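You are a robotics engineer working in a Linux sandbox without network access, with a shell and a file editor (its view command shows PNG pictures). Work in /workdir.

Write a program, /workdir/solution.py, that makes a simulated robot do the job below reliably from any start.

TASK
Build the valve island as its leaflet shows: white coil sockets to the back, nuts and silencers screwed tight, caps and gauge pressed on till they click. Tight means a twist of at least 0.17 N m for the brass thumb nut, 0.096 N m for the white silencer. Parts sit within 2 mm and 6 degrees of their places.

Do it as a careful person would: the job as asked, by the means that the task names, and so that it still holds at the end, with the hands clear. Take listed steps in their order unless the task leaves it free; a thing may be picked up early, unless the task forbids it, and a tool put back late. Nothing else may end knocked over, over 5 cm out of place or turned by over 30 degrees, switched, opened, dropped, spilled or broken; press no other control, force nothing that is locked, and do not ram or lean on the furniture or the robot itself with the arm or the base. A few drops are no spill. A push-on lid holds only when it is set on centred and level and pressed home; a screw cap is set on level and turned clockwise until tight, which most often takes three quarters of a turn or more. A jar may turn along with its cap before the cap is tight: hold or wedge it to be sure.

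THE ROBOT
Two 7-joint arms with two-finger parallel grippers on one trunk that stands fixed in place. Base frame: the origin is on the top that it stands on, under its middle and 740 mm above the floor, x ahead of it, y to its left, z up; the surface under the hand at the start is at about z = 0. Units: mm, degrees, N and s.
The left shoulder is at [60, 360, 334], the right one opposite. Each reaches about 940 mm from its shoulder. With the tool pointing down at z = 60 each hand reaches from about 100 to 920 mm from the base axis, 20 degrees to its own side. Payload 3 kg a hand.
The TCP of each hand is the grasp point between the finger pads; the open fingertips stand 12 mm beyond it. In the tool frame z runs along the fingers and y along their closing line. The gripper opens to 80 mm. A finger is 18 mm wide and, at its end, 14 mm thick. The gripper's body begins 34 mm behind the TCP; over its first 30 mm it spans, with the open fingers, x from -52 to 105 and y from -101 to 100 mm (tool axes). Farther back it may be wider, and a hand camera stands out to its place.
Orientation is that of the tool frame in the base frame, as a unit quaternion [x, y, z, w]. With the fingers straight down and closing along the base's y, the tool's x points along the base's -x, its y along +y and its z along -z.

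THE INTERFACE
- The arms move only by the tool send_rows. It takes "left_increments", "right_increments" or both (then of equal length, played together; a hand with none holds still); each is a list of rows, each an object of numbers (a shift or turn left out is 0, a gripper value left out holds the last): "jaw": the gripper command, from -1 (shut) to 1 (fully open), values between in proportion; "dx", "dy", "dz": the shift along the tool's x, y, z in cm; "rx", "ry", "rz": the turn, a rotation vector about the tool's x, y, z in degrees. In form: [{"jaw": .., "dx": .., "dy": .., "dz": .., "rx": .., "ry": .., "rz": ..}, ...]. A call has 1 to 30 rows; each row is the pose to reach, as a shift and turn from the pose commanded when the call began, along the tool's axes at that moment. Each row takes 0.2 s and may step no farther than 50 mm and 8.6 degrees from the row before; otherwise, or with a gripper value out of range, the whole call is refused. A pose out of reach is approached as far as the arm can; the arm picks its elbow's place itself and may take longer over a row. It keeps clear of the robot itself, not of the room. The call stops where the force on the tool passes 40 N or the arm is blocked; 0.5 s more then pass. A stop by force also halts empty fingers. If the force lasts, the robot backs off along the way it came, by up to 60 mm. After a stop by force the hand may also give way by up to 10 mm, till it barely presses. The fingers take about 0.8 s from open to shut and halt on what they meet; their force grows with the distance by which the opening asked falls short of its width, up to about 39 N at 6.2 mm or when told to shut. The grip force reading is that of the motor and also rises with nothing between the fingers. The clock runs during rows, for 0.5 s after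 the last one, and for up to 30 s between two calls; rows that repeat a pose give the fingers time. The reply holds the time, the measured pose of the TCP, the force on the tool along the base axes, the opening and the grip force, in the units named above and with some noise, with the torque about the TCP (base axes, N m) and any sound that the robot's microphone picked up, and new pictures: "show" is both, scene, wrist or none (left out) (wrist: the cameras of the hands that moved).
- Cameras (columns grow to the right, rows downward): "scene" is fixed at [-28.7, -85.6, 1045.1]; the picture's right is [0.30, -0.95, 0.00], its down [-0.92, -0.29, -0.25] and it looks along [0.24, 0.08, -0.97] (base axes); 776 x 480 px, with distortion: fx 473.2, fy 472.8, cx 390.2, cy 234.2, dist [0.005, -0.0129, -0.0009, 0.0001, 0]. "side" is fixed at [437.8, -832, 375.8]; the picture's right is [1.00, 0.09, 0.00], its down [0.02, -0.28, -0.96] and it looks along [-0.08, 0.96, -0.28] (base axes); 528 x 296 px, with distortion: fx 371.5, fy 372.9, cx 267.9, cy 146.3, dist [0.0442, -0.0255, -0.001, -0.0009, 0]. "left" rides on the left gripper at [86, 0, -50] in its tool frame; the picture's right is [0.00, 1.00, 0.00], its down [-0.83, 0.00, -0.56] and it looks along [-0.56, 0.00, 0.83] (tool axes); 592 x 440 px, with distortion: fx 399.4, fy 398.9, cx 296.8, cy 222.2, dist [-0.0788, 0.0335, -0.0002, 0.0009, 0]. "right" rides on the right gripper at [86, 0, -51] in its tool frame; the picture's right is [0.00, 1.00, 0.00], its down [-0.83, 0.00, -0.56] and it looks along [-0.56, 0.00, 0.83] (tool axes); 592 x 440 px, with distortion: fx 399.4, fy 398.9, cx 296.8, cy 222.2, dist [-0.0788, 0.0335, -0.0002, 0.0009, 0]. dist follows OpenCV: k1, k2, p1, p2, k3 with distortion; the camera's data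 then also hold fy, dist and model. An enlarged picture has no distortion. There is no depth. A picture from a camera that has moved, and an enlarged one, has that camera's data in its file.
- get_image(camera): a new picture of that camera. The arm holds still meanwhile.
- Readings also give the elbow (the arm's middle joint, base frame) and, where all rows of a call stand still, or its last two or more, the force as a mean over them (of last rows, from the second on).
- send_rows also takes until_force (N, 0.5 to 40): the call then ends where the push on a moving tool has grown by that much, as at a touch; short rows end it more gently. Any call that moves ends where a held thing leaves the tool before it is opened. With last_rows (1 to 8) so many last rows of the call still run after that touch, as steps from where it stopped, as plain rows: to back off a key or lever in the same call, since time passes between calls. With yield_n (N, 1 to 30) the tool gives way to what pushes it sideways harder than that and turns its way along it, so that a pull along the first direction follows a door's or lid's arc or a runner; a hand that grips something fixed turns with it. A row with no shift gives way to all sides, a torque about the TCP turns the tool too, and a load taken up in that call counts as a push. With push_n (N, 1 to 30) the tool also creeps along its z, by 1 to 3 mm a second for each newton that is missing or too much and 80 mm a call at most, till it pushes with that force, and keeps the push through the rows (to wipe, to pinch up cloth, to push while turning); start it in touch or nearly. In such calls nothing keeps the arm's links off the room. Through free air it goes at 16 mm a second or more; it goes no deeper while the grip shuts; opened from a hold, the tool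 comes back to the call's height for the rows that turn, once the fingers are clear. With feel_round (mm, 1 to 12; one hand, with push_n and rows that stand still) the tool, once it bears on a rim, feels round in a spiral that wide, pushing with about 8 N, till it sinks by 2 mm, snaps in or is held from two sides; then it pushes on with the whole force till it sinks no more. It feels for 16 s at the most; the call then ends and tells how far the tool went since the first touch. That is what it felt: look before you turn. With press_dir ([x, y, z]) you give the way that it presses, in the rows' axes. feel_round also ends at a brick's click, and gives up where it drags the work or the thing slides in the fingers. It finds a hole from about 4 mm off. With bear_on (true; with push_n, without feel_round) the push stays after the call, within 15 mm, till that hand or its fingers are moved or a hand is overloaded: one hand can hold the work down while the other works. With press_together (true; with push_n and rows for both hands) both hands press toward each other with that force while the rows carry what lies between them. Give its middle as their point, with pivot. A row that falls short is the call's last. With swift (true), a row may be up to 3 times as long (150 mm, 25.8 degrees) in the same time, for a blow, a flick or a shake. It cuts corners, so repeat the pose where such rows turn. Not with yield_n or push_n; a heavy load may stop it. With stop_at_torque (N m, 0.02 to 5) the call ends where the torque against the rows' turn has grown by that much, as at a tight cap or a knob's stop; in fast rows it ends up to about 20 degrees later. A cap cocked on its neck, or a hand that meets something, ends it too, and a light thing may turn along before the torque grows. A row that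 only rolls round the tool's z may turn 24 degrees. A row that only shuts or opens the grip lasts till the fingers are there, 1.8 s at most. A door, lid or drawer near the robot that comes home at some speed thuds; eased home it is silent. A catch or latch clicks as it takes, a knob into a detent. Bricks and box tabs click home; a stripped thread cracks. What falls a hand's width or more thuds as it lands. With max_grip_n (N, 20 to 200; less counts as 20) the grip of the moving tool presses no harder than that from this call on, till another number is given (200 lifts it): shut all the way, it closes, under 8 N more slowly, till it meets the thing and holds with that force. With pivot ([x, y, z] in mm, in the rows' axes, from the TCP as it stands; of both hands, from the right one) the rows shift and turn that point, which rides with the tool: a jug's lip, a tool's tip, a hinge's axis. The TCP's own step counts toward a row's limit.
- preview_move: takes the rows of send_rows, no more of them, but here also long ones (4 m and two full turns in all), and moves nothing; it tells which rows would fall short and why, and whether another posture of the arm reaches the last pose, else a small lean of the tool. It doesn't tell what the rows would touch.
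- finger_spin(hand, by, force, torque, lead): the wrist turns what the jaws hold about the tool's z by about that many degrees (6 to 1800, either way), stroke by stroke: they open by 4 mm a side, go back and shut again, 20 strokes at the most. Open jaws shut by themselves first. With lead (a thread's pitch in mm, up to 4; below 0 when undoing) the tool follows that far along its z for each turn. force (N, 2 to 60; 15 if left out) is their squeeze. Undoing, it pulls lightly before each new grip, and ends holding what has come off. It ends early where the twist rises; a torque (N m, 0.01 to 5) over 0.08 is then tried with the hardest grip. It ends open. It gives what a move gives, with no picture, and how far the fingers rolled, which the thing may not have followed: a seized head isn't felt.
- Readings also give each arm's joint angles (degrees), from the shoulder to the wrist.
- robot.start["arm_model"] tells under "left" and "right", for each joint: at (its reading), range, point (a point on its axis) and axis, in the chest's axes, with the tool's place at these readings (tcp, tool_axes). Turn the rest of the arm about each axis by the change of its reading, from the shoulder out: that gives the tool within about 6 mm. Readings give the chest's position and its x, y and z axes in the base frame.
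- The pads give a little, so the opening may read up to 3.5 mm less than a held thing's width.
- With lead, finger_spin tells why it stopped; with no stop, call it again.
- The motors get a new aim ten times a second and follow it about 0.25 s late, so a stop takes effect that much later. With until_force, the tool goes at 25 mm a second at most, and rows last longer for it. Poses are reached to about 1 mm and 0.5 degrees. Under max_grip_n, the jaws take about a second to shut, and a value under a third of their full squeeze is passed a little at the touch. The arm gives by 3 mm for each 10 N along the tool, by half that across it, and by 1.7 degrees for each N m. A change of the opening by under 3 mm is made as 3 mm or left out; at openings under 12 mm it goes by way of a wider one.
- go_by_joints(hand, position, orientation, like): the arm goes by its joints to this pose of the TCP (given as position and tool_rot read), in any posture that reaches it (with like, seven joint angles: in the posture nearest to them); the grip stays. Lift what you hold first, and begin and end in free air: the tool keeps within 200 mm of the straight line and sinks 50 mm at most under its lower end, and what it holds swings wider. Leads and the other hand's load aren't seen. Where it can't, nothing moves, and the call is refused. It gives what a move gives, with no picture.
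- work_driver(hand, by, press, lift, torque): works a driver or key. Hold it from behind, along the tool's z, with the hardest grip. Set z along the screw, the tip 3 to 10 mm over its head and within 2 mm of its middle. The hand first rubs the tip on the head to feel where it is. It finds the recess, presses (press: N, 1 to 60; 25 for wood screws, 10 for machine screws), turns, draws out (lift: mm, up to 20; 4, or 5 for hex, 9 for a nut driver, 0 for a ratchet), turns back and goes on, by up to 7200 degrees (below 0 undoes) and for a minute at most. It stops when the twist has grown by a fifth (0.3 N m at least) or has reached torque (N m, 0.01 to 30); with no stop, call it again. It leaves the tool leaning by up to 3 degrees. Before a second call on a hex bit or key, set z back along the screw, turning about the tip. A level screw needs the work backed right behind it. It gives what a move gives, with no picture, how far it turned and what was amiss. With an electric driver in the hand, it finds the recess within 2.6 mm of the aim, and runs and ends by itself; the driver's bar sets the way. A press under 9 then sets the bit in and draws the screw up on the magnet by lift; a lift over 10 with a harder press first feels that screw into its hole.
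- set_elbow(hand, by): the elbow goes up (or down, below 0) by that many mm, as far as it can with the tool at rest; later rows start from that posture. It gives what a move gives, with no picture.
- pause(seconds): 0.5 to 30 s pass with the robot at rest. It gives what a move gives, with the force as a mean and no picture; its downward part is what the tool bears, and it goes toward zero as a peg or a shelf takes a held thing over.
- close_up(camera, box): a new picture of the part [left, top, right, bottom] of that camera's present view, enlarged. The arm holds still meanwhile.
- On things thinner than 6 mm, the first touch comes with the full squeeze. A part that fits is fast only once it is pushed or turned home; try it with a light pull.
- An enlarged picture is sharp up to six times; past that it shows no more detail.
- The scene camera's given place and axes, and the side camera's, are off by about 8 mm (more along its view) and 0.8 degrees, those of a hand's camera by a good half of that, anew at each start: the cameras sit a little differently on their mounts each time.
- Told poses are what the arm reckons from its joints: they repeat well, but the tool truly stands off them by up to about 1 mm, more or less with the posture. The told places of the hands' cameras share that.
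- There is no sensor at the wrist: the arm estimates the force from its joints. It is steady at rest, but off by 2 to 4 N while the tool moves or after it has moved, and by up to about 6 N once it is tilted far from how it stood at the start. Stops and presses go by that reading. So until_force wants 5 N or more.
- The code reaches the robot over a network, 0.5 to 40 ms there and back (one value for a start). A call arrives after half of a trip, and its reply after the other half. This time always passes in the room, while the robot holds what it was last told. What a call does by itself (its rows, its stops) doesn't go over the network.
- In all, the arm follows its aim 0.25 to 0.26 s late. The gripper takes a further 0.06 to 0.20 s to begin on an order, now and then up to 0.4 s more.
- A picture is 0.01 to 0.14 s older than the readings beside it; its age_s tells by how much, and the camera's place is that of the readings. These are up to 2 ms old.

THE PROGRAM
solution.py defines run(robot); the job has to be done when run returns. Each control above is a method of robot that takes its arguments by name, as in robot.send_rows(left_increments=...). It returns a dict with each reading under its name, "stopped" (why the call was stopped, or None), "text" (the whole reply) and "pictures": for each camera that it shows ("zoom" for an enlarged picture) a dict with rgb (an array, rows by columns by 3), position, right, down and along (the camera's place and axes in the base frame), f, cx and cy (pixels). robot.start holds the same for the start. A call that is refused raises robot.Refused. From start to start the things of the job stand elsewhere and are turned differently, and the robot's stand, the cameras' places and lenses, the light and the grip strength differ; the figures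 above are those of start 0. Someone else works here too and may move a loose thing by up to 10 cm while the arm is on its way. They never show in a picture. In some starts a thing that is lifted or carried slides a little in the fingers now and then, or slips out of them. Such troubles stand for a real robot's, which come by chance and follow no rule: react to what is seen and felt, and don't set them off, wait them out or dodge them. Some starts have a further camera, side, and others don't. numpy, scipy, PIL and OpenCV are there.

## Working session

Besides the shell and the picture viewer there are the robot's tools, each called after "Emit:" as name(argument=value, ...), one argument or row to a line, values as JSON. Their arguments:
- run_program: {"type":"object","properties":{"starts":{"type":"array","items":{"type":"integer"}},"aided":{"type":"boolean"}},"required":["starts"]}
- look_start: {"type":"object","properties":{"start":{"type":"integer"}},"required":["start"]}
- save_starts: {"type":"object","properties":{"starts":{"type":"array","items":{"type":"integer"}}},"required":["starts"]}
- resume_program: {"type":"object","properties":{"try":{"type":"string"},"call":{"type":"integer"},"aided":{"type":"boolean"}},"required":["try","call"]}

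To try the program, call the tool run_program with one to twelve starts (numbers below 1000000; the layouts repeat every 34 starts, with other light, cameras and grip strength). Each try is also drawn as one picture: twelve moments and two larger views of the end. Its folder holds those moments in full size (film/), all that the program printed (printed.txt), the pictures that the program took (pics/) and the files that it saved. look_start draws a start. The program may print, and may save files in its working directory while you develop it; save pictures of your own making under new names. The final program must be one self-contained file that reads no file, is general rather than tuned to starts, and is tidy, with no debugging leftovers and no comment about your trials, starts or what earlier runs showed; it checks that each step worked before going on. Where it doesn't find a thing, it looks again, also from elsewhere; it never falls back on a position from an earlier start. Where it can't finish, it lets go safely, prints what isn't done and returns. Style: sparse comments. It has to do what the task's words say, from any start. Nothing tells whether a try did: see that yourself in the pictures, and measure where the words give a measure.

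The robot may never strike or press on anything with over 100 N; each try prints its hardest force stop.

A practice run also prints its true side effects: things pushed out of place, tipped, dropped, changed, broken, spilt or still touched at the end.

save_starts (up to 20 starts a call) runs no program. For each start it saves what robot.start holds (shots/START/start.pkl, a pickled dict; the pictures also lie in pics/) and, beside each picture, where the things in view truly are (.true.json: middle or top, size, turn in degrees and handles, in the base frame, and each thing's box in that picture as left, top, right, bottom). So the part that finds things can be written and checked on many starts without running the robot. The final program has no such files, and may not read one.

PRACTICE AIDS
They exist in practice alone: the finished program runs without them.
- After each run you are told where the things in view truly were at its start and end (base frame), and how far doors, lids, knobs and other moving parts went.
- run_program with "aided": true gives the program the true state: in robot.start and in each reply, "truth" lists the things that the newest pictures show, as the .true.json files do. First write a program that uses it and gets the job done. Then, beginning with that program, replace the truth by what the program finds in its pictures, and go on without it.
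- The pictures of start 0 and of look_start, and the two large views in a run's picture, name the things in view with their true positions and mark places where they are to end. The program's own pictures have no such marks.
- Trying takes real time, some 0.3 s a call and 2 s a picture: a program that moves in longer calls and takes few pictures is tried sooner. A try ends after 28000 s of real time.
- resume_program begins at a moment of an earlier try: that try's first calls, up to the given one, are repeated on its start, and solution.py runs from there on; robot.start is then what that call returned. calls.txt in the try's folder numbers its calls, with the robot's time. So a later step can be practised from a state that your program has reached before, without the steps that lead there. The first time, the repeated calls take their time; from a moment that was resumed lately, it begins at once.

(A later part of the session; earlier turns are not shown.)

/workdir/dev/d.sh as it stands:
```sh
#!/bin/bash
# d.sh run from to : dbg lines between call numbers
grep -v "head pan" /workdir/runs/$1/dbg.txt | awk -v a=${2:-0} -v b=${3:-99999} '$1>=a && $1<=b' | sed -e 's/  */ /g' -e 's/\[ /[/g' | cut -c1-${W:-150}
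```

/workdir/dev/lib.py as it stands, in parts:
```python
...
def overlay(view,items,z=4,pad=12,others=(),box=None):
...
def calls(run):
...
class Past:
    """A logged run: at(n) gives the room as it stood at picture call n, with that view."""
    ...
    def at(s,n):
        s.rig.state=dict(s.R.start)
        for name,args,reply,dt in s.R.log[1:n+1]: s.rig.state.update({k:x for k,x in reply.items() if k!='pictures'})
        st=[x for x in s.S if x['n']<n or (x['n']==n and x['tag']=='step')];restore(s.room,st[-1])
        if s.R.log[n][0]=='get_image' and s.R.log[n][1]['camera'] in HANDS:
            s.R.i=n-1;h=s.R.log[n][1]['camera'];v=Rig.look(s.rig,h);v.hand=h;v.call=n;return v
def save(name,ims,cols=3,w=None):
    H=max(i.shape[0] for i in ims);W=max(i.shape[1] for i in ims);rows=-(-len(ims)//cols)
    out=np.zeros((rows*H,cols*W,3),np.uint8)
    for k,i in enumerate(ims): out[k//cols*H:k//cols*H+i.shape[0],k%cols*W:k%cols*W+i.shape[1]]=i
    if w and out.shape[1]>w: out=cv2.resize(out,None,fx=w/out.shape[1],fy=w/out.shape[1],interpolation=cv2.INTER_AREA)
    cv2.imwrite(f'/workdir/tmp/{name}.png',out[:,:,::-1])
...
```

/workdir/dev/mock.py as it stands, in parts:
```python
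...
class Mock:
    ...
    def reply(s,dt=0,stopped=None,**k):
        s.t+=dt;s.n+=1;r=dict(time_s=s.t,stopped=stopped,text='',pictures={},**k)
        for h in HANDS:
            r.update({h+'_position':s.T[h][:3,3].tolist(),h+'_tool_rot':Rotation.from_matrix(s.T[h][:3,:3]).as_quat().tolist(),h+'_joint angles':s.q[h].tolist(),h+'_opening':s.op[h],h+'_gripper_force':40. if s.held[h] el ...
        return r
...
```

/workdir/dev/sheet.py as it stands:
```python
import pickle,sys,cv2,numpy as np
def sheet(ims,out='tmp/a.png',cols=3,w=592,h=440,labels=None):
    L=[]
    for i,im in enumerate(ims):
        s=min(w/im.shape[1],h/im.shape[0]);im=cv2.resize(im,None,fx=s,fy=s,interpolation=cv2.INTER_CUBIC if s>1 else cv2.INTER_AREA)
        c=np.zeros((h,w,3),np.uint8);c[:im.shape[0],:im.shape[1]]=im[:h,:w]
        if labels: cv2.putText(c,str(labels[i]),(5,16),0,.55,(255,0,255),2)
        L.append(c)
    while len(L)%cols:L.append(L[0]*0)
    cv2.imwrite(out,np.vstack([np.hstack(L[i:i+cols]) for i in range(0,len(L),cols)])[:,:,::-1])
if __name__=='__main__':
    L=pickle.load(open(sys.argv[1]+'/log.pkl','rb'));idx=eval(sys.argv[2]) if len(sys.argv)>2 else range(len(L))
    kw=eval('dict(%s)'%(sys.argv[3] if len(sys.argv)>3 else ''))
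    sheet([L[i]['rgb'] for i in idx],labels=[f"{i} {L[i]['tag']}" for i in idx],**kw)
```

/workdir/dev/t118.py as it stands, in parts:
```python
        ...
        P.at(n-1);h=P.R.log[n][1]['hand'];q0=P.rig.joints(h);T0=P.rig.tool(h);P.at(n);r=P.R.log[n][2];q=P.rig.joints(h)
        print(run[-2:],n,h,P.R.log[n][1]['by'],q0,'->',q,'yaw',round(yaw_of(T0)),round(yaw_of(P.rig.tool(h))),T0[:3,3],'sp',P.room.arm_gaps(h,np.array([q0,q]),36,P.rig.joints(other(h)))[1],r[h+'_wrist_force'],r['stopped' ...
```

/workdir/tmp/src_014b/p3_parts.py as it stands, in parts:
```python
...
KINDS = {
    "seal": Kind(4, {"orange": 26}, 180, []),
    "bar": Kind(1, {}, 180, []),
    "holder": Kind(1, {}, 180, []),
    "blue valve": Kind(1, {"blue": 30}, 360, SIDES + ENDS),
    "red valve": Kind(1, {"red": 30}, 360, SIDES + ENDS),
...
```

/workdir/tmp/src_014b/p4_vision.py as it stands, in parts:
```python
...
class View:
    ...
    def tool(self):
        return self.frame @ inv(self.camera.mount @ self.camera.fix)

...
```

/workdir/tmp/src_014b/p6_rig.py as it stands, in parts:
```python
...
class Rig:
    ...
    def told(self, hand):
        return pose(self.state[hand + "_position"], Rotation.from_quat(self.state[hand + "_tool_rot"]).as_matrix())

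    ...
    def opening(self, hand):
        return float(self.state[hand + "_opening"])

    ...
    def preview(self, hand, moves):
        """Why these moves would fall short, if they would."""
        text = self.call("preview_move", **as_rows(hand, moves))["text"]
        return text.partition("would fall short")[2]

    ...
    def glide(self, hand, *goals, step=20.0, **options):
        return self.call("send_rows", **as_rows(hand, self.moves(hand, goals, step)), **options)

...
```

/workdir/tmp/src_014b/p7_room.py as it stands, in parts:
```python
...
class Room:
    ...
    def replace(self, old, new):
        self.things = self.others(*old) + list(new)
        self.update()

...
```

View /workdir/tmp/a.png

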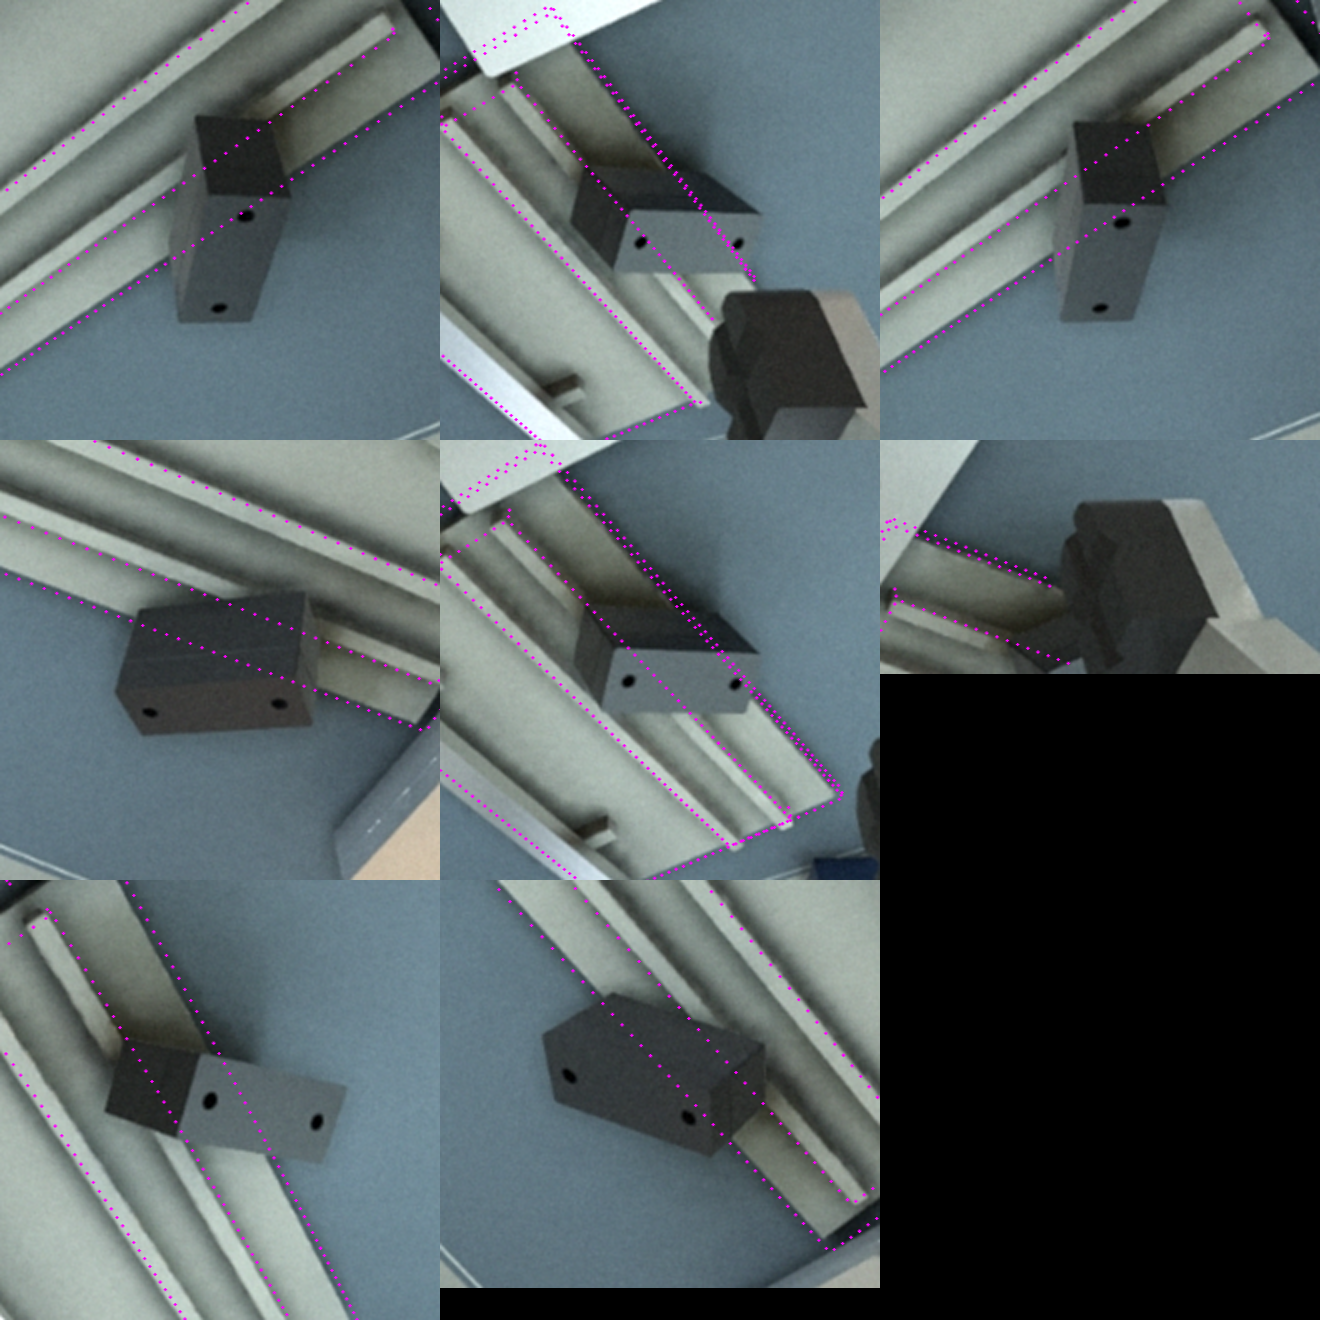

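```bash
cd /workdir/dev; W=190 ./d.sh 014_start78 | sed -n '1,/STEP blue/p' | grep -v "confirm\|in_hand\|drift\|peck\|verify" | head -60; timeout 300 python3 t121.py 014_start78 block "(161,301)" 4
```

```text
86 CLEAR cap 3
86 plan right at [346. -13. 7.] tilt 0 slant 0 0 w 18 32 lift 0.0 0.0 cost 5.16 to (array([400., 0., 0.]), 0, 0) cap
110 CLEAR None 12
110 STEP seal t 163.1
110 plan right at [394. 173. 17.] tilt 0 slant 0 0 w 52 66 lift 0.0 3.0 cost 8.54 to manifold seal
131 STEP seal t 203.2
131 plan right at [385. 224. 17.] tilt 0 slant 10 10 w 52 66 lift 0.0 5.0 cost 11.32 to manifold seal
151 STEP seal t 235.6
151 plan right at [377. 275. 17.] tilt 0 slant 10 10 w 52 66 lift 0.0 5.0 cost 12.75 to manifold seal
172 STEP seal t 266.6
172 plan right at [367. 327. 17.] tilt 0 slant 0 0 w 52 66 lift 0.0 3.0 cost 8.53 to manifold seal
193 STEP block t 297.7
196 denied left [163. 284. 22.] 50
197 denied right [163. 284. 22.] 50
198 denied left [164. 284. 22.] 50
199 denied right [164. 284. 22.] 50
200 denied right [170. 300. 25.] 30
201 denied right [166. 299. 25.] 30
202 denied right [178. 303. 25.] 30
203 denied left [167. 301. 22.] 50
204 denied right [167. 301. 22.] 50
205 denied left [163. 301. 22.] 50
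206 denied right [163. 301. 22.] 50
207 denied left [171. 300. 22.] 50
208 denied right [171. 300. 22.] 50
209 denied left [166. 299. 22.] 50
210 denied right [166. 299. 22.] 50
211 denied right [163. 292. 26.] 30
213 denied left [179. 303. 67.] 50
214 denied right [179. 303. 22.] 50
215 denied right [163. 284. 25.] 30
216 denied left [163. 284. 22.] 50
217 denied right [163. 284. 22.] 50
218 denied left [164. 291. 23.] 50
219 denied right [164. 291. 23.] 50
220 denied left [164. 284. 22.] 50
221 denied right [164. 284. 22.] 50
222 denied left [166. 283. 22.] 50
223 denied right [166. 283. 22.] 50
223 TROUBLE the hands cannot get at it
223 search block [161.38 301.49 16.17]
228 inspect [161. 301. 15.] 0.73
228 found [160. 301. 16.] 0 0.73
232 denied left [162. 283. 22.] 50
233 denied right [162. 283. 22.] 50
234 denied right [169. 300. 25.] 30
235 denied right [165. 299. 25.] 30
236 denied right [177. 303. 25.] 30
237 denied left [166. 300. 22.] 50
238 denied right [166. 300. 22.] 50
239 denied left [162. 300. 22.] 50
240 denied right [162. 300. 22.] 50
241 denied left [170. 300. 22.] 50
242 denied right [170. 300. 22.] 50
243 denied left [165. 299. 22.] 50
244 denied right [165. 299. 22.] 50
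245 denied right [162. 291. 26.] 30
247 denied left [178. 303. 67.] 50
248 denied right [178. 303. 22.] 50
249 denied right [162. 284. 25.] 30
[161. 301.  16.] [('blue valve', array([244., 323.,  35.]))]
0 {'room': 50, ('left', 'spare'): 2, ('right', 'spare'): 2}
('left', 'spare') [(50, 95, 54, -15), (60, 95, 50, -15)]
('right', 'spare') [(50, 95, 58, -15), (60, 95, 50, -15)]
1 {'room': 1800, ('left', 'spare'): 14, ('right', 'spare'): 17, ('left', 'ik'): 3, ('left', 'way'): 1, ('right', 'way'): 1, ('left', 'ok'): 2, ('right', 'ok'): 2}
('left', 'spare') [(20, 170, 72, -22), (10, 170, 49, -29), (20, 170, 72, -18), (10, 170, 53, -25), (10, 155, 50, -29), (10, -175, 56, -19)]
('right', 'spare') [(20, 170, 56, -22), (10, 170, 46, -29), (20, 170, 56, -18), (10, 170, 48, -25), (10, 155, 46, -29), (10, -175, 53, -19)]
('left', 'way') [(50, 95, 56, -8)]
('right', 'way') [(50, 95, 62, -8)]
('left', 'ok') [(50, 95, 56, -2), (50, 110, 44, 2)]
('right', 'ok') [(50, 95, 62, -2), (50, 110, 44, 2)]
```

```bash
cd /workdir; cat src/p4_vision.py; sed -n 60,124p src/p2_shapes.py
```

```text
# ---------------------------------------------------------------- pictures

# Hue (degrees), its tolerance and the least saturation of each paint, in log colour.
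PAINTS = {"orange": (62, 11, 0.5), "red": (35, 16, 0.42), "green": (172, 30, 0.24), "blue": (240, 25, 0.38),
          "brass": (74, 16, 0.42), "yellow": (82, 12, 0.6)}
CHROMA = np.array([[0.7071, -0.7071, 0], [0.4082, 0.4082, -0.8165]], np.float32)


class Camera:
    """What has been learnt about one camera: how its told pose follows from the tool's (mount and offset),
    what takes that to its true pose (fix), and the colour that it gives the mat."""

    def __init__(self, arm=None):
        self.arm, self.mount, self.offset, self.fix = arm, np.eye(4), np.zeros(3), np.eye(4)
        self.mat = np.log([86.0, 94.0, 95.0])


class View:
    def __init__(self, picture, camera, joints=None, screens=()):
        self.camera, self.joints, self.screens = camera, joints, list(screens)
        self.rgb = picture["rgb"]
        self.height, self.width = self.rgb.shape[:2]
        axes = np.array([picture["right"], picture["down"], picture["along"]]).T
        self.told = pose(picture["position"], Rotation.from_matrix(axes).as_matrix())
        self.focal = np.array([picture["f"], picture.get("fy", picture["f"])])
        self.centre = np.array([picture["cx"], picture["cy"]])
        self.dist = np.array(picture.get("dist", np.zeros(5)), float)
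        self.cache = {}
        self.locate()

    def locate(self, frame=None):
        if frame is None:
            frame = shift(*-self.camera.offset) @ self.told @ self.camera.fix
            if self.joints is not None:
                frame = self.camera.arm.bias(self.joints) @ frame
        self.frame, self.back, self.eye, self.cones = frame, inv(frame), frame[:3, 3], {}

    @property
    def tool(self):
        return self.frame @ inv(self.camera.mount @ self.camera.fix)

    def project(self, points):
        p = apply(self.back, points)
        xy = np.clip(p[..., :2] / np.maximum(p[..., 2:], 1.0), -2, 2)
        x, y = xy[..., 0], xy[..., 1]
        k1, k2, p1, p2, _ = self.dist
        r2 = x * x + y * y
        g = 1 + k1 * r2 + k2 * r2 * r2
        xy = np.stack([x * g + 2 * p1 * x * y + p2 * (r2 + 2 * x * x),
                       y * g + 2 * p2 * x * y + p1 * (r2 + 2 * y * y)], -1)
        return xy * self.focal + self.centre

    def on_level(self, pixels, z):
        """Where the rays of these pixels meet the height z."""
        xy = (np.asarray(pixels, float).reshape(-1, 1, 2) - self.centre) / self.focal
        xy = cv2.undistortPoints(xy, np.eye(3), self.dist)[:, 0]
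        rays = np.c_[xy, np.ones(len(xy))] @ self.frame[:3, :3].T
        return self.eye + rays * ((z - self.eye[2]) / np.minimum(rays[:, 2], -1e-3))[:, None]

    def inside(self, uv, border=2):
        return ((uv > border) & (uv < (self.width - 1 - border, self.height - 1 - border))).all(-1)

    def hidden(self, points, things=()):
        """Whether one of these posed shapes, or the robot, is in front of each point."""
        out = np.zeros(len(points), bool)
        if len(points):
            ways = unit(points - self.eye)
            axis = unit(ways.mean(0))
            spread = np.arccos(min(1.0, (ways @ axis).min()))
            for shape, T in [*things, *self.screens]:
                key = (id(shape), T.tobytes())
                if key not in self.cones:
                    off = apply(T, shape.cover[:, :3]) - self.eye
                    size = np.arcsin(np.minimum(shape.cover[:, 3] / np.linalg.norm(off, axis=1), 1))
                    self.cones[key] = (unit(off) * 0.99999, np.where(size > 1.5, np.pi, size), inv(T))
                centres, sizes, back = self.cones[key]
                if (np.arccos(centres @ axis) < sizes + spread).any():
                    out |= shape.hides(apply(back, points), apply(back, self.eye))
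        return out

    def sample(self, image, uv):
        flat = np.asarray(uv, np.float32).reshape(len(uv), -1, 2)
        out = cv2.remap(image, flat, None, cv2.INTER_LINEAR, borderMode=cv2.BORDER_REPLICATE)
        return out.reshape(uv.shape[:-1] + image.shape[2:])

    @property
    def smooth(self):
        if "smooth" not in self.cache:
            self.cache["smooth"] = cv2.GaussianBlur(self.rgb.astype(np.float32), (0, 0), 0.7)
        return self.cache["smooth"]

    @property
    def colours(self):
        """Log colour, with the mat's brightness at zero and the camera's cast taken out."""
        return np.log(self.smooth + 8) - (self.camera.mat + (0.1, 0.0, -0.02)).astype(np.float32)

    @property
    def tones(self):
        """One plane for each tone: 100 where the pixel has it, less where sheen or shade could hide it."""
        if "tones" not in self.cache:
            colours = self.colours
            chroma, light = colours @ CHROMA.T, colours.mean(2)
            hue = np.degrees(np.arctan2(chroma[..., 1], chroma[..., 0]))
            strength = np.linalg.norm(chroma, axis=2)
            planes = {None: light < -99, "hole": light < -99, "black": (light < -0.12) & (strength < 0.24),
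                      "white": (light > -0.05) & (strength < 0.3) & (chroma[..., 1] > -0.05)}
            for name, (middle, spread, least) in PAINTS.items():
                planes[name] = (abs(wrap(hue - middle)) < spread) & (strength > least)
            tones = np.uint8([100 * planes[t] for t in TONES])
            tones[TONES.index("black")][~planes["black"] & (light < 0.25) & (strength < 0.2)] = 70
            for name, (middle, spread, least) in PAINTS.items():
                shaded = (light < -0.3) & (abs(wrap(hue - middle)) < 1.5 * spread) & (strength > 0.55 * least)
                tones[TONES.index(name)][shaded & ~planes[name]] = 80
            self.cache["tones"] = tones
        return self.cache["tones"]

    @property
    def ridges(self):
        """One plane for each of eight normals: up to 255 where a sharp edge stands out of grain and shading."""
        if "ridges" not in self.cache:
            x, y = np.meshgrid(*[np.arange(-7.0, 8.0)] * 2)
            image, planes = self.rgb @ np.vstack([np.full(3, 1 / 3), CHROMA]).T.astype(np.float32), []
            for angle in np.arange(8) * np.pi / 8:
                across, along = x * np.cos(angle) + y * np.sin(angle), y * np.cos(angle) - x * np.sin(angle)
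                kernels = [across * np.exp(-0.5 * ((across / s) ** 2 + (along / 2) ** 2)) for s in (1.0, 3.0)]
                fine, broad = (np.sqrt(cv2.filter2D(image, -1, k / (k * across).sum()) ** 2 @ np.ones(3, np.float32))
                               for k in kernels)
                step = np.maximum(fine - 0.8 * broad, 0) ** 2
                floor = (1.5 * np.quantile(fine[::4, ::4], 0.3) + 0.004 * image[..., 0]) ** 2
                planes.append(255 * step / (step + floor))
            self.cache["ridges"] = np.uint8(planes)
        return self.cache["ridges"]

    def lookup(self, planes, which, uv):
        x, y = np.clip(np.rint(uv), 0, (self.width - 1, self.height - 1)).astype(int).T
        return planes[which, y, x].T

    def has_tone(self, uv, tones):
        return self.lookup(self.tones, tones, uv) == 100


def lit(shape, T, points):
    """A weight that is small near the foot of a thing, where it stands in its own shade."""
    heights = shape.corners @ T[2, :3] + T[2, 3]
    return np.clip((points[:, 2] - heights.min()) / min(0.7 * np.ptp(heights), 18), 0.2, 1)


def ridge_of(normals):
    return np.rint(np.arctan2(normals[:, 1], normals[:, 0]) * 8 / np.pi).astype(int) % 8


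class Outline:
    """The edges of a posed shape that a view shows, and the contrast across each of them."""

    def __init__(self, view, shape, T, others=(), reach=4.0, step=0.5):
        self.step, self.slack = step, max(1.0, 0.5 * view.focal[0] / np.linalg.norm(view.eye - T[:3, 3]))
        e = shape.edges
        front = np.einsum("nki,ni->nk", e[:, 2:], unit(apply(inv(T), view.eye) - e[:, 0]))
        rim = (front[:, 0] > 0) != (front[:, 1] > 0)
        pick = np.flatnonzero(rim | (shape.sharp & (front.min(1) > 0.12)))
        points = apply(T, e[pick, 0])
        keep = view.inside(view.project(points), 3)
        keep[keep] = ~view.hidden(points[keep], [(shape, T), *others])
        self.share = keep.mean() if len(keep) else 0.0
        pick = pick[keep]
        self.count, self.rim, self.tones = len(pick), rim[pick], shape.edge_tones[pick]
        grazed = unit(np.einsum("nk,nki->ni", np.where(self.rim[:, None], abs(front[pick, ::-1]), 1), e[pick, 2:]))
        self.own = e[pick, 0] + shape.rounding * (shape.inward[pick] + grazed)
        self.points = apply(T, self.own)
        self.uv = view.project(self.points)
        self.plain = np.where(self.rim, 1.0, np.where(shape.bevelled[pick], 0.15, 0.6))
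        if not self.count:
            return
        along = view.project(self.points + e[pick, 1] @ T[:3, :3].T) - self.uv
        length = np.linalg.norm(along, axis=1)
        self.weight = np.minimum(length, 6.0) / 3 * lit(shape, T, self.points) * shape.edge_weights[pick]
        along = unit(along)
        self.normal = along[:, ::-1] * (1, -1)
        slope = np.stack([view.project(self.points + 0.1 * a) - self.uv for a in np.eye(3)], 2) * 10
        pull = np.einsum("nk,nki->ni", self.normal, slope)
        marks = self.tones == TONES.index("hole")
        out = np.where(marks[:, None], np.cross(e[pick, 1], UP), e[pick, 2] + e[pick, 3]) @ T[:3, :3].T
        sign = np.where((pull * out).sum(1) < 0, -1.0, 1.0)[:, None]
        self.normal, self.pull = self.normal * sign, pull * sign
        n = int(max(reach, 2.5 * self.slack * (reach > 0)) / self.step) + 2
        offsets = np.arange(-n, n + 1) * self.step
        line = self.uv[:, None] + offsets[:, None] * self.normal[:, None]
        aside = (along * np.minimum(length / 3, 2.0)[:, None])[:, None]
        colour = sum(view.sample(view.smooth, line + k * aside) for k in (-1, 0, 1)) / 3
        change = colour[:, 2:] - colour[:, :-2]
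        grey = change.mean(2)
        self.offsets = offsets[1:-1]
        self.slope = np.sqrt(grey ** 2 + 4 * ((change - grey[..., None]) ** 2).mean(2))
        painted = self.rim & (self.tones >= TONES.index("orange"))
        inner = view.has_tone(line[:, 1:-1] - 2 * self.normal[:, None], self.tones)
        outer = view.has_tone(line[:, 1:-1] + 2.5 * self.normal[:, None], self.tones)
        trust = np.where(painted[:, None], np.where(inner, np.where(outer, 0.5, 1.0), 0.25), 1.0)
        darker = self.rim & (self.tones == TONES.index("black"))
        trust = np.where(darker[:, None] & (grey < 0), 0.4, trust)
        self.merit = trust * view.lookup(view.ridges, ridge_of(self.normal), line[:, 1:-1]) / 255

    def peaks(self, spread):
        """For each edge point the offset of the likeliest edge in the picture, and its merit."""
        s = self.slope
        top = (s[:, 1:-1] >= s[:, :-2]) & (s[:, 1:-1] > s[:, 2:])
        merit = self.merit[:, 1:-1] * top
        k = np.argmax(merit ** 2 * np.exp(-0.5 * (self.offsets[1:-1] / spread) ** 2), 1)
        rows = np.arange(self.count)
        a, b, c = s[rows, k], s[rows, k + 1], s[rows, k + 2]
        between = np.clip(0.5 * (a - c) / np.minimum(a - 2 * b + c, -1e-6), -0.5, 0.5)
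        return self.offsets[k + 1] + between * self.step, merit[rows, k]

    def agreement(self):
        """How much of the outline is borne out, on the whole and on its weakest side."""
        if self.count < 8:
            return 0.0
        offset, merit = self.peaks(1.5 * self.slack)
        near = np.exp(-0.5 * (offset / self.slack) ** 2) * np.minimum(merit / 0.6, 1)
        weight = self.weight * self.plain
        mean, a = near @ weight / weight.sum(), np.arange(8) * np.pi / 4
        sides = (self.normal @ [np.cos(a), np.sin(a)]).clip(0) ** 2 * weight[:, None]
        spare = 0.02 * weight.sum()
        return float(0.6 * mean + 0.4 * ((near @ sides + spare * mean) / (sides.sum(0) + spare)).min())


ON_TABLE = (30, 30, 0.01, 0.01, 0.01, 30)


def fit(views, shape, T, others=(), free=ON_TABLE, axes=np.eye(3), spreads=(4, 3, 2, 1.5, 1, 1), riders=(),
        pivot=None):
    """Moves T until the shape's edges lie on the pictures' edges; free is how far each of the three
    shifts and three turns about the given axes may plausibly go. Riders are posed shapes that move along."""
    pivot, moved = shape.middle if pivot is None else pivot, np.zeros(6)
    basis, start = pose(apply(T, pivot), axes), T
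    stiffness = np.diag(1 / np.array(free, float) ** 2)
    for spread in spreads:
        rows, misses, weights = [], [], []
        group = [(shape, T)] + [(s, T @ inv(start) @ S) for s, S in riders]
        for view, member in itertools.product(views, group):
            o = Outline(view, *member, [*others, *(g for g in group if g is not member)], 2 * spread)
            if o.count >= 6:
                offset, merit = o.peaks(spread)
                arm = o.points - apply(T, pivot)
                rows.append(np.c_[o.pull @ axes, np.radians(np.cross(arm, o.pull)) @ axes])
                misses.append(offset)
                weights.append(o.weight * merit ** 2)
        if not rows:
            break
        J, miss, weight = np.vstack(rows), np.concatenate(misses), np.concatenate(weights)
        step = np.zeros(6)
        for _ in range(4):
            w = weight / (1 + ((miss - J @ step) / (0.5 * spread)) ** 2) ** 2
            step = np.linalg.solve(J.T @ (J * w[:, None]) + stiffness, J.T @ (w * miss) - stiffness @ moved)
        moved += step
        T = basis @ twist(moved) @ inv(basis) @ start
    return T


def coat(view, shape, T, others=()):
    """Pixels, tones and weights of the painted faces in view; each tone counts about alike."""
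    points = apply(T, shape.skin[:, 0])
    facing = (shape.skin[:, 1] @ T[:3, :3].T * unit(view.eye - points)).sum(1)
    uv = view.project(points)
    keep = (facing > 0.2) & (shape.skin_tones > 0) & view.inside(uv)
    keep[keep] = ~view.hidden(points[keep], [(shape, T), *others])
    tones, area = shape.skin_tones[keep], (facing * lit(shape, T, points))[keep]
    total = np.bincount(tones, area)
    weight = area * (np.minimum(total / max(total.sum(), 1e-6), 0.3) / np.maximum(total, 1e-6))[tones]
    return uv[keep], tones, weight / max(weight.sum(), 1e-6)


def tone_fill(view, shape, T, others=()):
    uv, tones, weight = coat(view, shape, T, others)
    return view.lookup(view.tones, tones, uv) @ weight / 100 if len(uv) else 1.0


def hole_credit(view, shape, T, others=()):
    """A credit for each of the shape's holes that shows dark in this view, a debit for each that fails to."""
    credit, light = 0.0, view.colours.mean(2)
    for rows in shape.holes:
        rim, normal = apply(T, rows[:, 0]), T[:3, :3] @ rows[0, 2]
        middle = rim.mean(0)
        if normal @ unit(view.eye - middle) > 0.3 and view.inside(view.project(middle), 8) \
                and not view.hidden(middle[None] + normal, [(shape, T), *others])[0]:
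            inner, outer = (view.sample(light, view.project(middle + k * (rim - middle))) for k in (0.4, 1.6))
            credit += np.clip(np.median(outer) - np.quantile(inner, 0.3) - 0.15, -0.15, 0.15)
    return credit


def socket_rise(view, T, others):
    """How far the socket of the coil at T sits above the middle of its body: a millimetre, the right way up."""
    T = fit([view], COIL_BODY, T, [*others, (SOCKET, T)], spreads=(5, 3, 2, 1.5, 1))
    centred = T @ shift(z=COIL_BODY.middle[2] - SOCKET.middle[2])
    seen = fit([view], SOCKET, centred, [*others, (COIL_BODY, T)], (0.01, 0.5, 3, 0.01, 0.01, 0.01), T[:3, :3])
    return np.clip((inv(centred) @ seen)[2, 3], -1.5, 1.5)


def best_slide(view, shape, T, slides, blur, others=()):
    """The merit and the pose of the shape after the best of these shifts, taking edges up to blur mm off."""
    middle = apply(T, shape.middle)
    size = int(2 * blur * view.focal[0] / np.linalg.norm(view.eye - middle)) | 1
    if size not in view.cache:
        view.cache[size] = np.array([cv2.blur(cv2.dilate(p, np.ones((size, size))), (3, 3)) for p in view.ridges])
    o, (uv, tones, weight) = Outline(view, shape, T, others, 0.0), coat(view, shape, T, others)
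    if o.count < 12:
        return 0.0, T
    moves = (view.project(middle + slides) - view.project(middle))[None]
    edges = o.weight @ view.lookup(view.cache[size], ridge_of(o.normal), o.uv[:, None] + moves) / o.weight.sum() / 255
    few = slice(None, None, len(uv) // 60 + 1)
    fill = weight[few] @ view.lookup(view.tones, tones[few], uv[few, None] + moves) / 100 / weight[few].sum() \
        if len(uv) else 1.0
    merit = edges * (0.2 + 0.8 * fill)
    return merit.max(), shift(*slides[np.argmax(merit)]) @ T


def rate(views, shape, T, others=()):
    """From 0 to 1, how well the pictures bear out the shape at T."""
    total, weights, most = 0.0, 1e-6, 0.0
    for view in views:
        o = Outline(view, shape, T, others, 3.0)
        if o.count >= 12:
            painted = o.rim & (o.tones >= TONES.index("orange"))
            spill = view.has_tone(o.uv[painted] + 4 * o.normal[painted], o.tones[painted]).sum() / (o.rim.sum() + 1)
            weight = o.weight.sum() * o.share
            total += weight * o.agreement() * (0.2 + 0.8 * tone_fill(view, shape, T, others)) * (1 - spill)
            weights += weight
            most = max(most, o.share)
    return total / weights * min(1.0, most / 0.4)
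def hole(diameter, z, at=(0, 0), facing=1):
    """Edge rows of a dark round mark on a level face."""
    rim = np.c_[ring(diameter, 16), np.zeros(16)]
    return [[p + (*at, z), np.cross(UP, p) * np.pi / 8, facing * UP, facing * UP] for p in rim]


class Shape:
    """A thing made of solids and marks, with points along its edges and on its faces; faint is a tone
    whose edges hardly show, and rounding is the radius of its edges."""

    def __init__(self, solids, holes=(), spacing=2.0, faint="", rounding=0.0):
        self.solids, self.planes, self.rounding = solids, np.vstack([s.planes for s in solids]), rounding
        self.holes = [np.array(rows) for rows in holes]
        self.firsts = np.cumsum([0] + [len(s.planes) for s in solids[:-1]])
        groups = [(s.edges(spacing), s.colour) for s in solids] + [(h, "hole") for h in holes]
        edges = np.array([row for rows, _ in groups for row in rows])
        tones = np.array([TONES.index(colour) for rows, colour in groups for _ in rows])
        keep = self.depth(edges[:, 0] + 0.3 * unit(edges[:, 2] + edges[:, 3])) > 0
        self.edges, self.edge_tones = edges[keep], tones[keep]
        self.edge_weights = np.array([0.25 if tone == faint else 1.0 for tone in TONES])[self.edge_tones]
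        bend = (self.edges[:, 2] * self.edges[:, 3]).sum(1)
        self.inward = -self.edges[:, 2:].sum(1) / (1 + bend[:, None])
        end = abs(self.edges[:, 2:, 2]).max(1) > 0.99
        self.bevelled = end & (bend >= 0.5) & (bend < 0.8)
        self.sharp = (bend < 0.5) | self.bevelled | (self.edge_tones == TONES.index("hole"))
        skins = [s.skin(1.5 * spacing) for s in solids]
        skin = np.vstack(skins)
        tones = np.concatenate([np.full(len(k), TONES.index(s.colour)) for k, s in zip(skins, solids)])
        keep = self.depth(skin[:, 0] + 0.3 * skin[:, 1]) > 0
        for rim in (rows[:, 0] for rows in self.holes):
            keep &= np.linalg.norm(skin[:, 0] - rim.mean(0), axis=1) > np.linalg.norm(rim[0] - rim.mean(0)) + 0.5
        self.skin, self.skin_tones = skin[keep], tones[keep]
        self.corners = np.vstack([s.corners for s in solids])
        self.middle = (self.corners.min(0) + self.corners.max(0)) / 2
        self.radius = np.linalg.norm(self.corners - self.middle, axis=1).max()
        points = np.vstack([self.corners, self.edges[:, 0], self.skin[:, 0]])
        self.cloud = points[np.unique(np.floor(points / 3), axis=0, return_index=True)[1]]
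        cell = max(self.radius / 4, 14)
        centres = (np.unique(np.floor(points / cell), axis=0) + 0.5) * cell
        self.cover = np.c_[centres, np.full(len(centres), 0.87 * cell)]

    def depth(self, points):
        """About the distance of each point from the shape; below zero inside."""
        return np.maximum.reduceat(points @ self.planes[:, :3].T + self.planes[:, 3], self.firsts, axis=-1).min(-1)

    def hides(self, points, eye):
        """Whether the shape lies between each point and the eye."""
        here = points @ self.planes[:, :3].T + self.planes[:, 3] + 0.15
        there = self.planes[:, :3] @ eye + self.planes[:, 3]
        t = here / (here - there + 1e-12)
        enter = np.maximum.reduceat(np.where(here > there, t, 0), self.firsts, axis=1)
        leave = np.minimum.reduceat(np.where(here < there, t, 1), self.firsts, axis=1)
        return (np.maximum(enter, 0) < np.minimum(leave, 1)).any(1)


class Balls:
    """Part of the robot, as far as it blocks the view."""

    def __init__(self, centres, radii):
        self.centres, self.radii, self.cover = centres, radii, np.c_[centres, radii]

    def hides(self, points, eye):
        way, off = unit(points - eye), self.centres - eye
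        along = way @ off.T
        return ((along > 0) & ((off * off).sum(1) - along ** 2 < self.radii ** 2)).any(1)
```

```bash
cd /workdir/dev; cat > t133.py <<'E'
from lib import *
import collections
C=calls('014_start78')
for n in list(range(194,224)):
    name,a,r,dt=C[n]
    if name=='preview_move': print(n,list(a)[0][:5],r['text'][:420].replace('\n',' ') if n in(196,212,213,214) else r['text'].partition('would fall short')[2][:150])
E
python3 t133.py
```

```text
196 left_ left hand would fall short: row 1 (row 1: the arm would meet the robot's body; short by 259.0 mm and 39.0 degrees; no clear posture reaches the last pose from here)
197 right : row 1 (row 1: the arm would meet the robot's body; short by 26.0 mm and 3.0 degrees; no clear posture reaches the last pose from here; it does with 
198 left_ : row 1 (row 1: the arm would meet the robot's body; short by 152.0 mm and 19.0 degrees; no clear posture reaches the last pose from here; it does wit
199 right : row 1 (row 1: the arm would meet the robot's body; short by 11.0 mm and 1.0 degrees; no clear posture reaches the last pose from here; it does with 
200 right : row 1 (row 1: the arm would meet the robot's body; short by 15.0 mm and 3.0 degrees; no clear posture reaches the last pose from here; it does with 
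201 right : row 1 (row 1: the arm would meet the robot's body; short by 15.0 mm and 2.0 degrees; no clear posture reaches the last pose from here; it does with 
202 right : row 1 (row 1: the arm would meet the robot's body; short by 403.0 mm and 72.0 degrees; no clear posture reaches the last pose from here; it does wit
203 left_ : row 1 (row 1: the arm would meet the robot's body; short by 31.0 mm and 2.0 degrees; no clear posture reaches the last pose from here; it does with 
204 right : row 1 (row 1: the arm would meet the robot's body; short by 23.0 mm and 1.0 degrees; no clear posture reaches the last pose from here; it does with 
205 left_ : row 1 (row 1: the arm would meet the robot's body; short by 31.0 mm and 3.0 degrees; no clear posture reaches the last pose from here; it does with 
206 right : row 1 (row 1: the arm would meet the robot's body; short by 28.0 mm and 2.0 degrees; no clear posture reaches the last pose from here; it does with 
207 left_ : row 1 (row 1: the arm would meet the robot's body; short by 29.0 mm and 2.0 degrees; no clear posture reaches the last pose from here; it does with 
208 right : row 1 (row 1: the arm would meet the robot's body; short by 15.0 mm and 1.0 degrees; no clear posture reaches the last pose from here; it does with 
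209 left_ : row 1 (row 1: the arm would meet the robot's body; short by 31.0 mm and 3.0 degrees; no clear posture reaches the last pose from here; it does with 
210 right : row 1 (row 1: the arm would meet the robot's body; short by 20.0 mm and 1.0 degrees; no clear posture reaches the last pose from here; it does with 
211 right : row 1 (row 1: the arm would meet the robot's body; short by 15.0 mm and 2.0 degrees; no clear posture reaches the last pose from here; it does with 
212 left_ every row is in reach
213 left_ left hand would fall short: row 1 (row 1: the arm would meet the robot's body; short by 9.0 mm and 1.0 degrees; no clear posture reaches the last pose from here; it does with the tool turned by [6.0, 11.0, -8.0] degrees about the base axes)
214 right right hand would fall short: row 1 (row 1: the arm would meet the robot's body; short by 3.0 mm and 0.0 degrees; no clear posture reaches the last pose from here; it does with the tool turned by [6.0, 11.0, -8.0] degrees about the base axes)
215 right : row 1 (row 1: the arm would meet the robot's body; short by 9.0 mm and 1.0 degrees; no clear posture reaches the last pose from here; it does with t
216 left_ : row 1 (row 1: the arm would meet the robot's body; short by 259.0 mm and 39.0 degrees; no clear posture reaches the last pose from here)
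217 right : row 1 (row 1: the arm would meet the robot's body; short by 26.0 mm and 3.0 degrees; no clear posture reaches the last pose from here; it does with 
218 left_ : row 1 (row 1: the arm would meet the robot's body; short by 122.0 mm and 14.0 degrees; no clear posture reaches the last pose from here; it does wit
219 right : row 1 (row 1: the arm would meet the robot's body; short by 17.0 mm and 1.0 degrees; no clear posture reaches the last pose from here; it does with 
220 left_ : row 1 (row 1: the arm would meet the robot's body; short by 152.0 mm and 19.0 degrees; no clear posture reaches the last pose from here; it does wit
221 right : row 1 (row 1: the arm would meet the robot's body; short by 11.0 mm and 1.0 degrees; no clear posture reaches the last pose from here; it does with 
222 left_ : row 1 (row 1: the arm would meet the robot's body; short by 34.0 mm and 4.0 degrees; no clear posture reaches the last pose from here; it does with 
223 right : row 1 (row 1: the arm would meet the robot's body; short by 3.0 mm and 0.0 degrees; no clear posture reaches the last pose from here; it does with t
```

```bash
cd /workdir/dev
for s in 94 96 100; do echo == $s; W=170 ./d.sh 014_start$s 0 260 | grep -B4 -A5 "silencer was not\|no room for\|silencer is not" | grep -v "^--" | head -34; done
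```

```text
== 94
174 stop -0.03
182 CLEAR silencer 4
182 plan left at [237. -152. 9.] tilt 90 slant 0 0 w 9 14 lift 0.0 0.0 cost 28.24 to (array([240., -380., 0.]), 90, 90) ROUGH silencer
188 confirm [-0.04 -0.07 0. ] 0.78
191 TROUBLE the silencer was not gripped
197 CLEAR silencer 2
197 plan left at [237. -151. 9.] tilt 90 slant 0 0 w 9 14 lift 0.0 0.0 cost 37.24 to (array([240., -380., 0.]), 90, 90) ROUGH silencer
203 confirm [1.29 2.23 0. ] 0.75
203 TROUBLE no room for the fingers at the silencer
209 CLEAR silencer 2
209 plan left at [239. -155. 9.] tilt 90 slant 10 10 w 33 42 lift 0.0 0.0 cost 28.87 to (array([240., -380., 0.]), 90, 90) ROUGH silencer
215 confirm [0.05 0.08 0. ] 0.8
219 TROUBLE the silencer was not gripped
225 CLEAR silencer 2
225 plan left at [239. -155. 9.] tilt 90 slant 10 10 w 33 38 lift 0.0 0.0 cost 37.79 to (array([240., -380., 0.]), 90, 90) ROUGH silencer
231 confirm [0.32 0.55 0. ] 0.77
231 TROUBLE no room for the fingers at the silencer
237 CLEAR silencer 2
237 plan left at [242. -156. 9.] tilt 90 slant 20 0 w 32 46 lift 3.0 0.0 cost 44.09 to (array([240., -380., 0.]), 90, 90) ROUGH silencer
244 confirm [-0.03 -0.05 -0. ] 0.74
249 TROUBLE go_by_joints was refused: it found no way there; nothing moved
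252 TROUBLE go_by_joints was refused: it found no way there; nothing moved
== 96
== 100
125 denied right [177. 260. 50.] 10
164 CLEAR silencer 8
164 plan right at [219. 91. 9.] tilt 90 slant 0 0 w 18 23 lift 2.0 2.0 cost 20.38 to (array([400., 280., -0.]), 90, 90) silencer
170 confirm [0.12 0.21 0. ] 0.73
173 TROUBLE the silencer was not gripped
174 CLEAR silencer 1
174 plan right at [219. 90. 9.] tilt 90 slant 0 0 w 18 23 lift 2.0 2.0 cost 20.27 to (array([400., 280., -0.]), 90, 90) silencer
183 TROUBLE the silencer is not where it was
184 search silencer [219.2 90.29 8.98]
188 inspect [219. 90. 15.] 0.78
188 found [214. 25. 9.] 90 0.78
188 STEP seal t 177.7
193 plan right at [334. 378. 16.] tilt 0 slant 10 10 w 52 66 lift 0.0 5.0 cost 11.91 to manifold seal
```

```bash
cd /workdir/dev; W=170 ./d.sh 014_start96 | grep -B4 -A5 "silencer was not" | head -12; cat > t134.py <<'E'
from lib import *
ims=[]
for run,ns in eval(sys.argv[1]):
    P=Past(run)
    for n in ns:
        n=min(P.pics,key=lambda k:abs(k-n));v=P.at(n)
        name,a,r,dt=P.R.log[n]
        near=[t for t in P.room.things if t.name in KINDS and np.linalg.norm(t.centre-v.tool[:3,3])<110]
        im=overlay(v,[(t.shape,t.T) for t in near],z=1,box=(0,0,592,440)).copy();cv2.putText(im,run[4:]+' '+str(n),(3,16),0,.55,(255,255,0),1);ims.append(im)
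        for k in range(n+1,n+5):
            name,a,r,dt=P.R.log[k];h=v.hand
            if name=='send_rows': print(run,k,list(a.values())[0][-1].get('jaw',''),np.round(r[h+'_position'],1),'op',r[h+'_opening'],'F',r[h+'_gripper_force'],np.round(r[h+'_wrist_force']),(r['stopped'] or '')[:40])
save('a',ims,3,1600)
E
rm -f ../tmp/a.png; python3 t134.py "[('014_start94',[188,215,244]),('014_start100',[170,183])]"
```

```text
361 found [242. 222. 9.] 90 0.75
364 CLEAR silencer 2
364 plan left at [228. -157. 9.] tilt 90 slant 0 20 w 33 42 lift 0.0 0.0 cost 33.36 to (array([360., -420., 0.]), 90, 85) ROUGH silencer
372 confirm [0.14 0.25 0. ] 0.81
375 TROUBLE the silencer was not gripped
385 denied left [191. -260. 22.] 10
401 denied left [191. -260. 22.] 10
413 STEP seal t 223.7
413 plan right at [364. 173. 17.] tilt 0 slant 0 0 w 52 66 lift 0.0 3.0 cost 7.55 to manifold seal
419 confirm [-0.06 -0.05 -0.01] 0.88
014_start94 189  [ 217.3 -133.2   12.9] op 14.1 F 0.1 [-0. -1.  1.] 
014_start94 190 -1.0 [ 217.3 -133.2   12.9] op 0.0 F 22.1 [-0. -1.  1.] 
014_start94 191 -0.65 [ 217.2 -134.1   12.9] op 14.1 F 0.0 [0. 0. 1.] 
014_start94 192  [ 217.5 -133.7  142.1] op 14.1 F 0.1 [-0. -1. -2.] 
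014_start94 216 -0.050000000000000044 [ 216.8 -153.    89.8] op 38.1 F 0.0 [ 1. -2.  1.] 
014_start94 217  [ 221.3 -152.6   15.1] op 38.1 F 0.0 [ 2. -0.  2.] 
014_start94 218 -1.0 [ 221.3 -152.7   15. ] op 0.0 F 23.1 [-1. -1.  1.] 
014_start94 219 -0.050000000000000044 [ 221.3 -152.6   15. ] op 38.1 F 0.0 [-1. -1.  1.] 
014_start94 245  [ 223.  -153.    17.7] op 45.9 F 0.0 [-1. -1.  2.] 
014_start94 246 -1.0 [ 223.  -153.    17.7] op 30.6 F 30.0 [-1. -1.  2.] 
014_start94 247  [ 223.1 -152.8  151.4] op 30.6 F 29.8 [ 2. -2. -1.] 
014_start100 171  [213.6 104.2  16.6] op 23.1 F 0.0 [0. 1. 1.] 
014_start100 172 -1.0 [213.4 104.2  16.5] op 0.0 F 23.5 [1. 1. 1.] 
014_start100 173 -0.42500000000000004 [213.4 104.2  16.5] op 23.1 F 0.1 [1. 1. 0.] 
014_start100 174  [213.3 103.1 141.2] op 23.1 F 0.1 [ 1.  0. -1.] 
014_start100 184  [212.3 103.5 141.7] op 23.1 F 0.0 [ 2.  1. -1.] 
014_start100 187 1.0 [239.2 123.6 165.4] op 80.0 F 0.2 [0. 0. 0.] 
```

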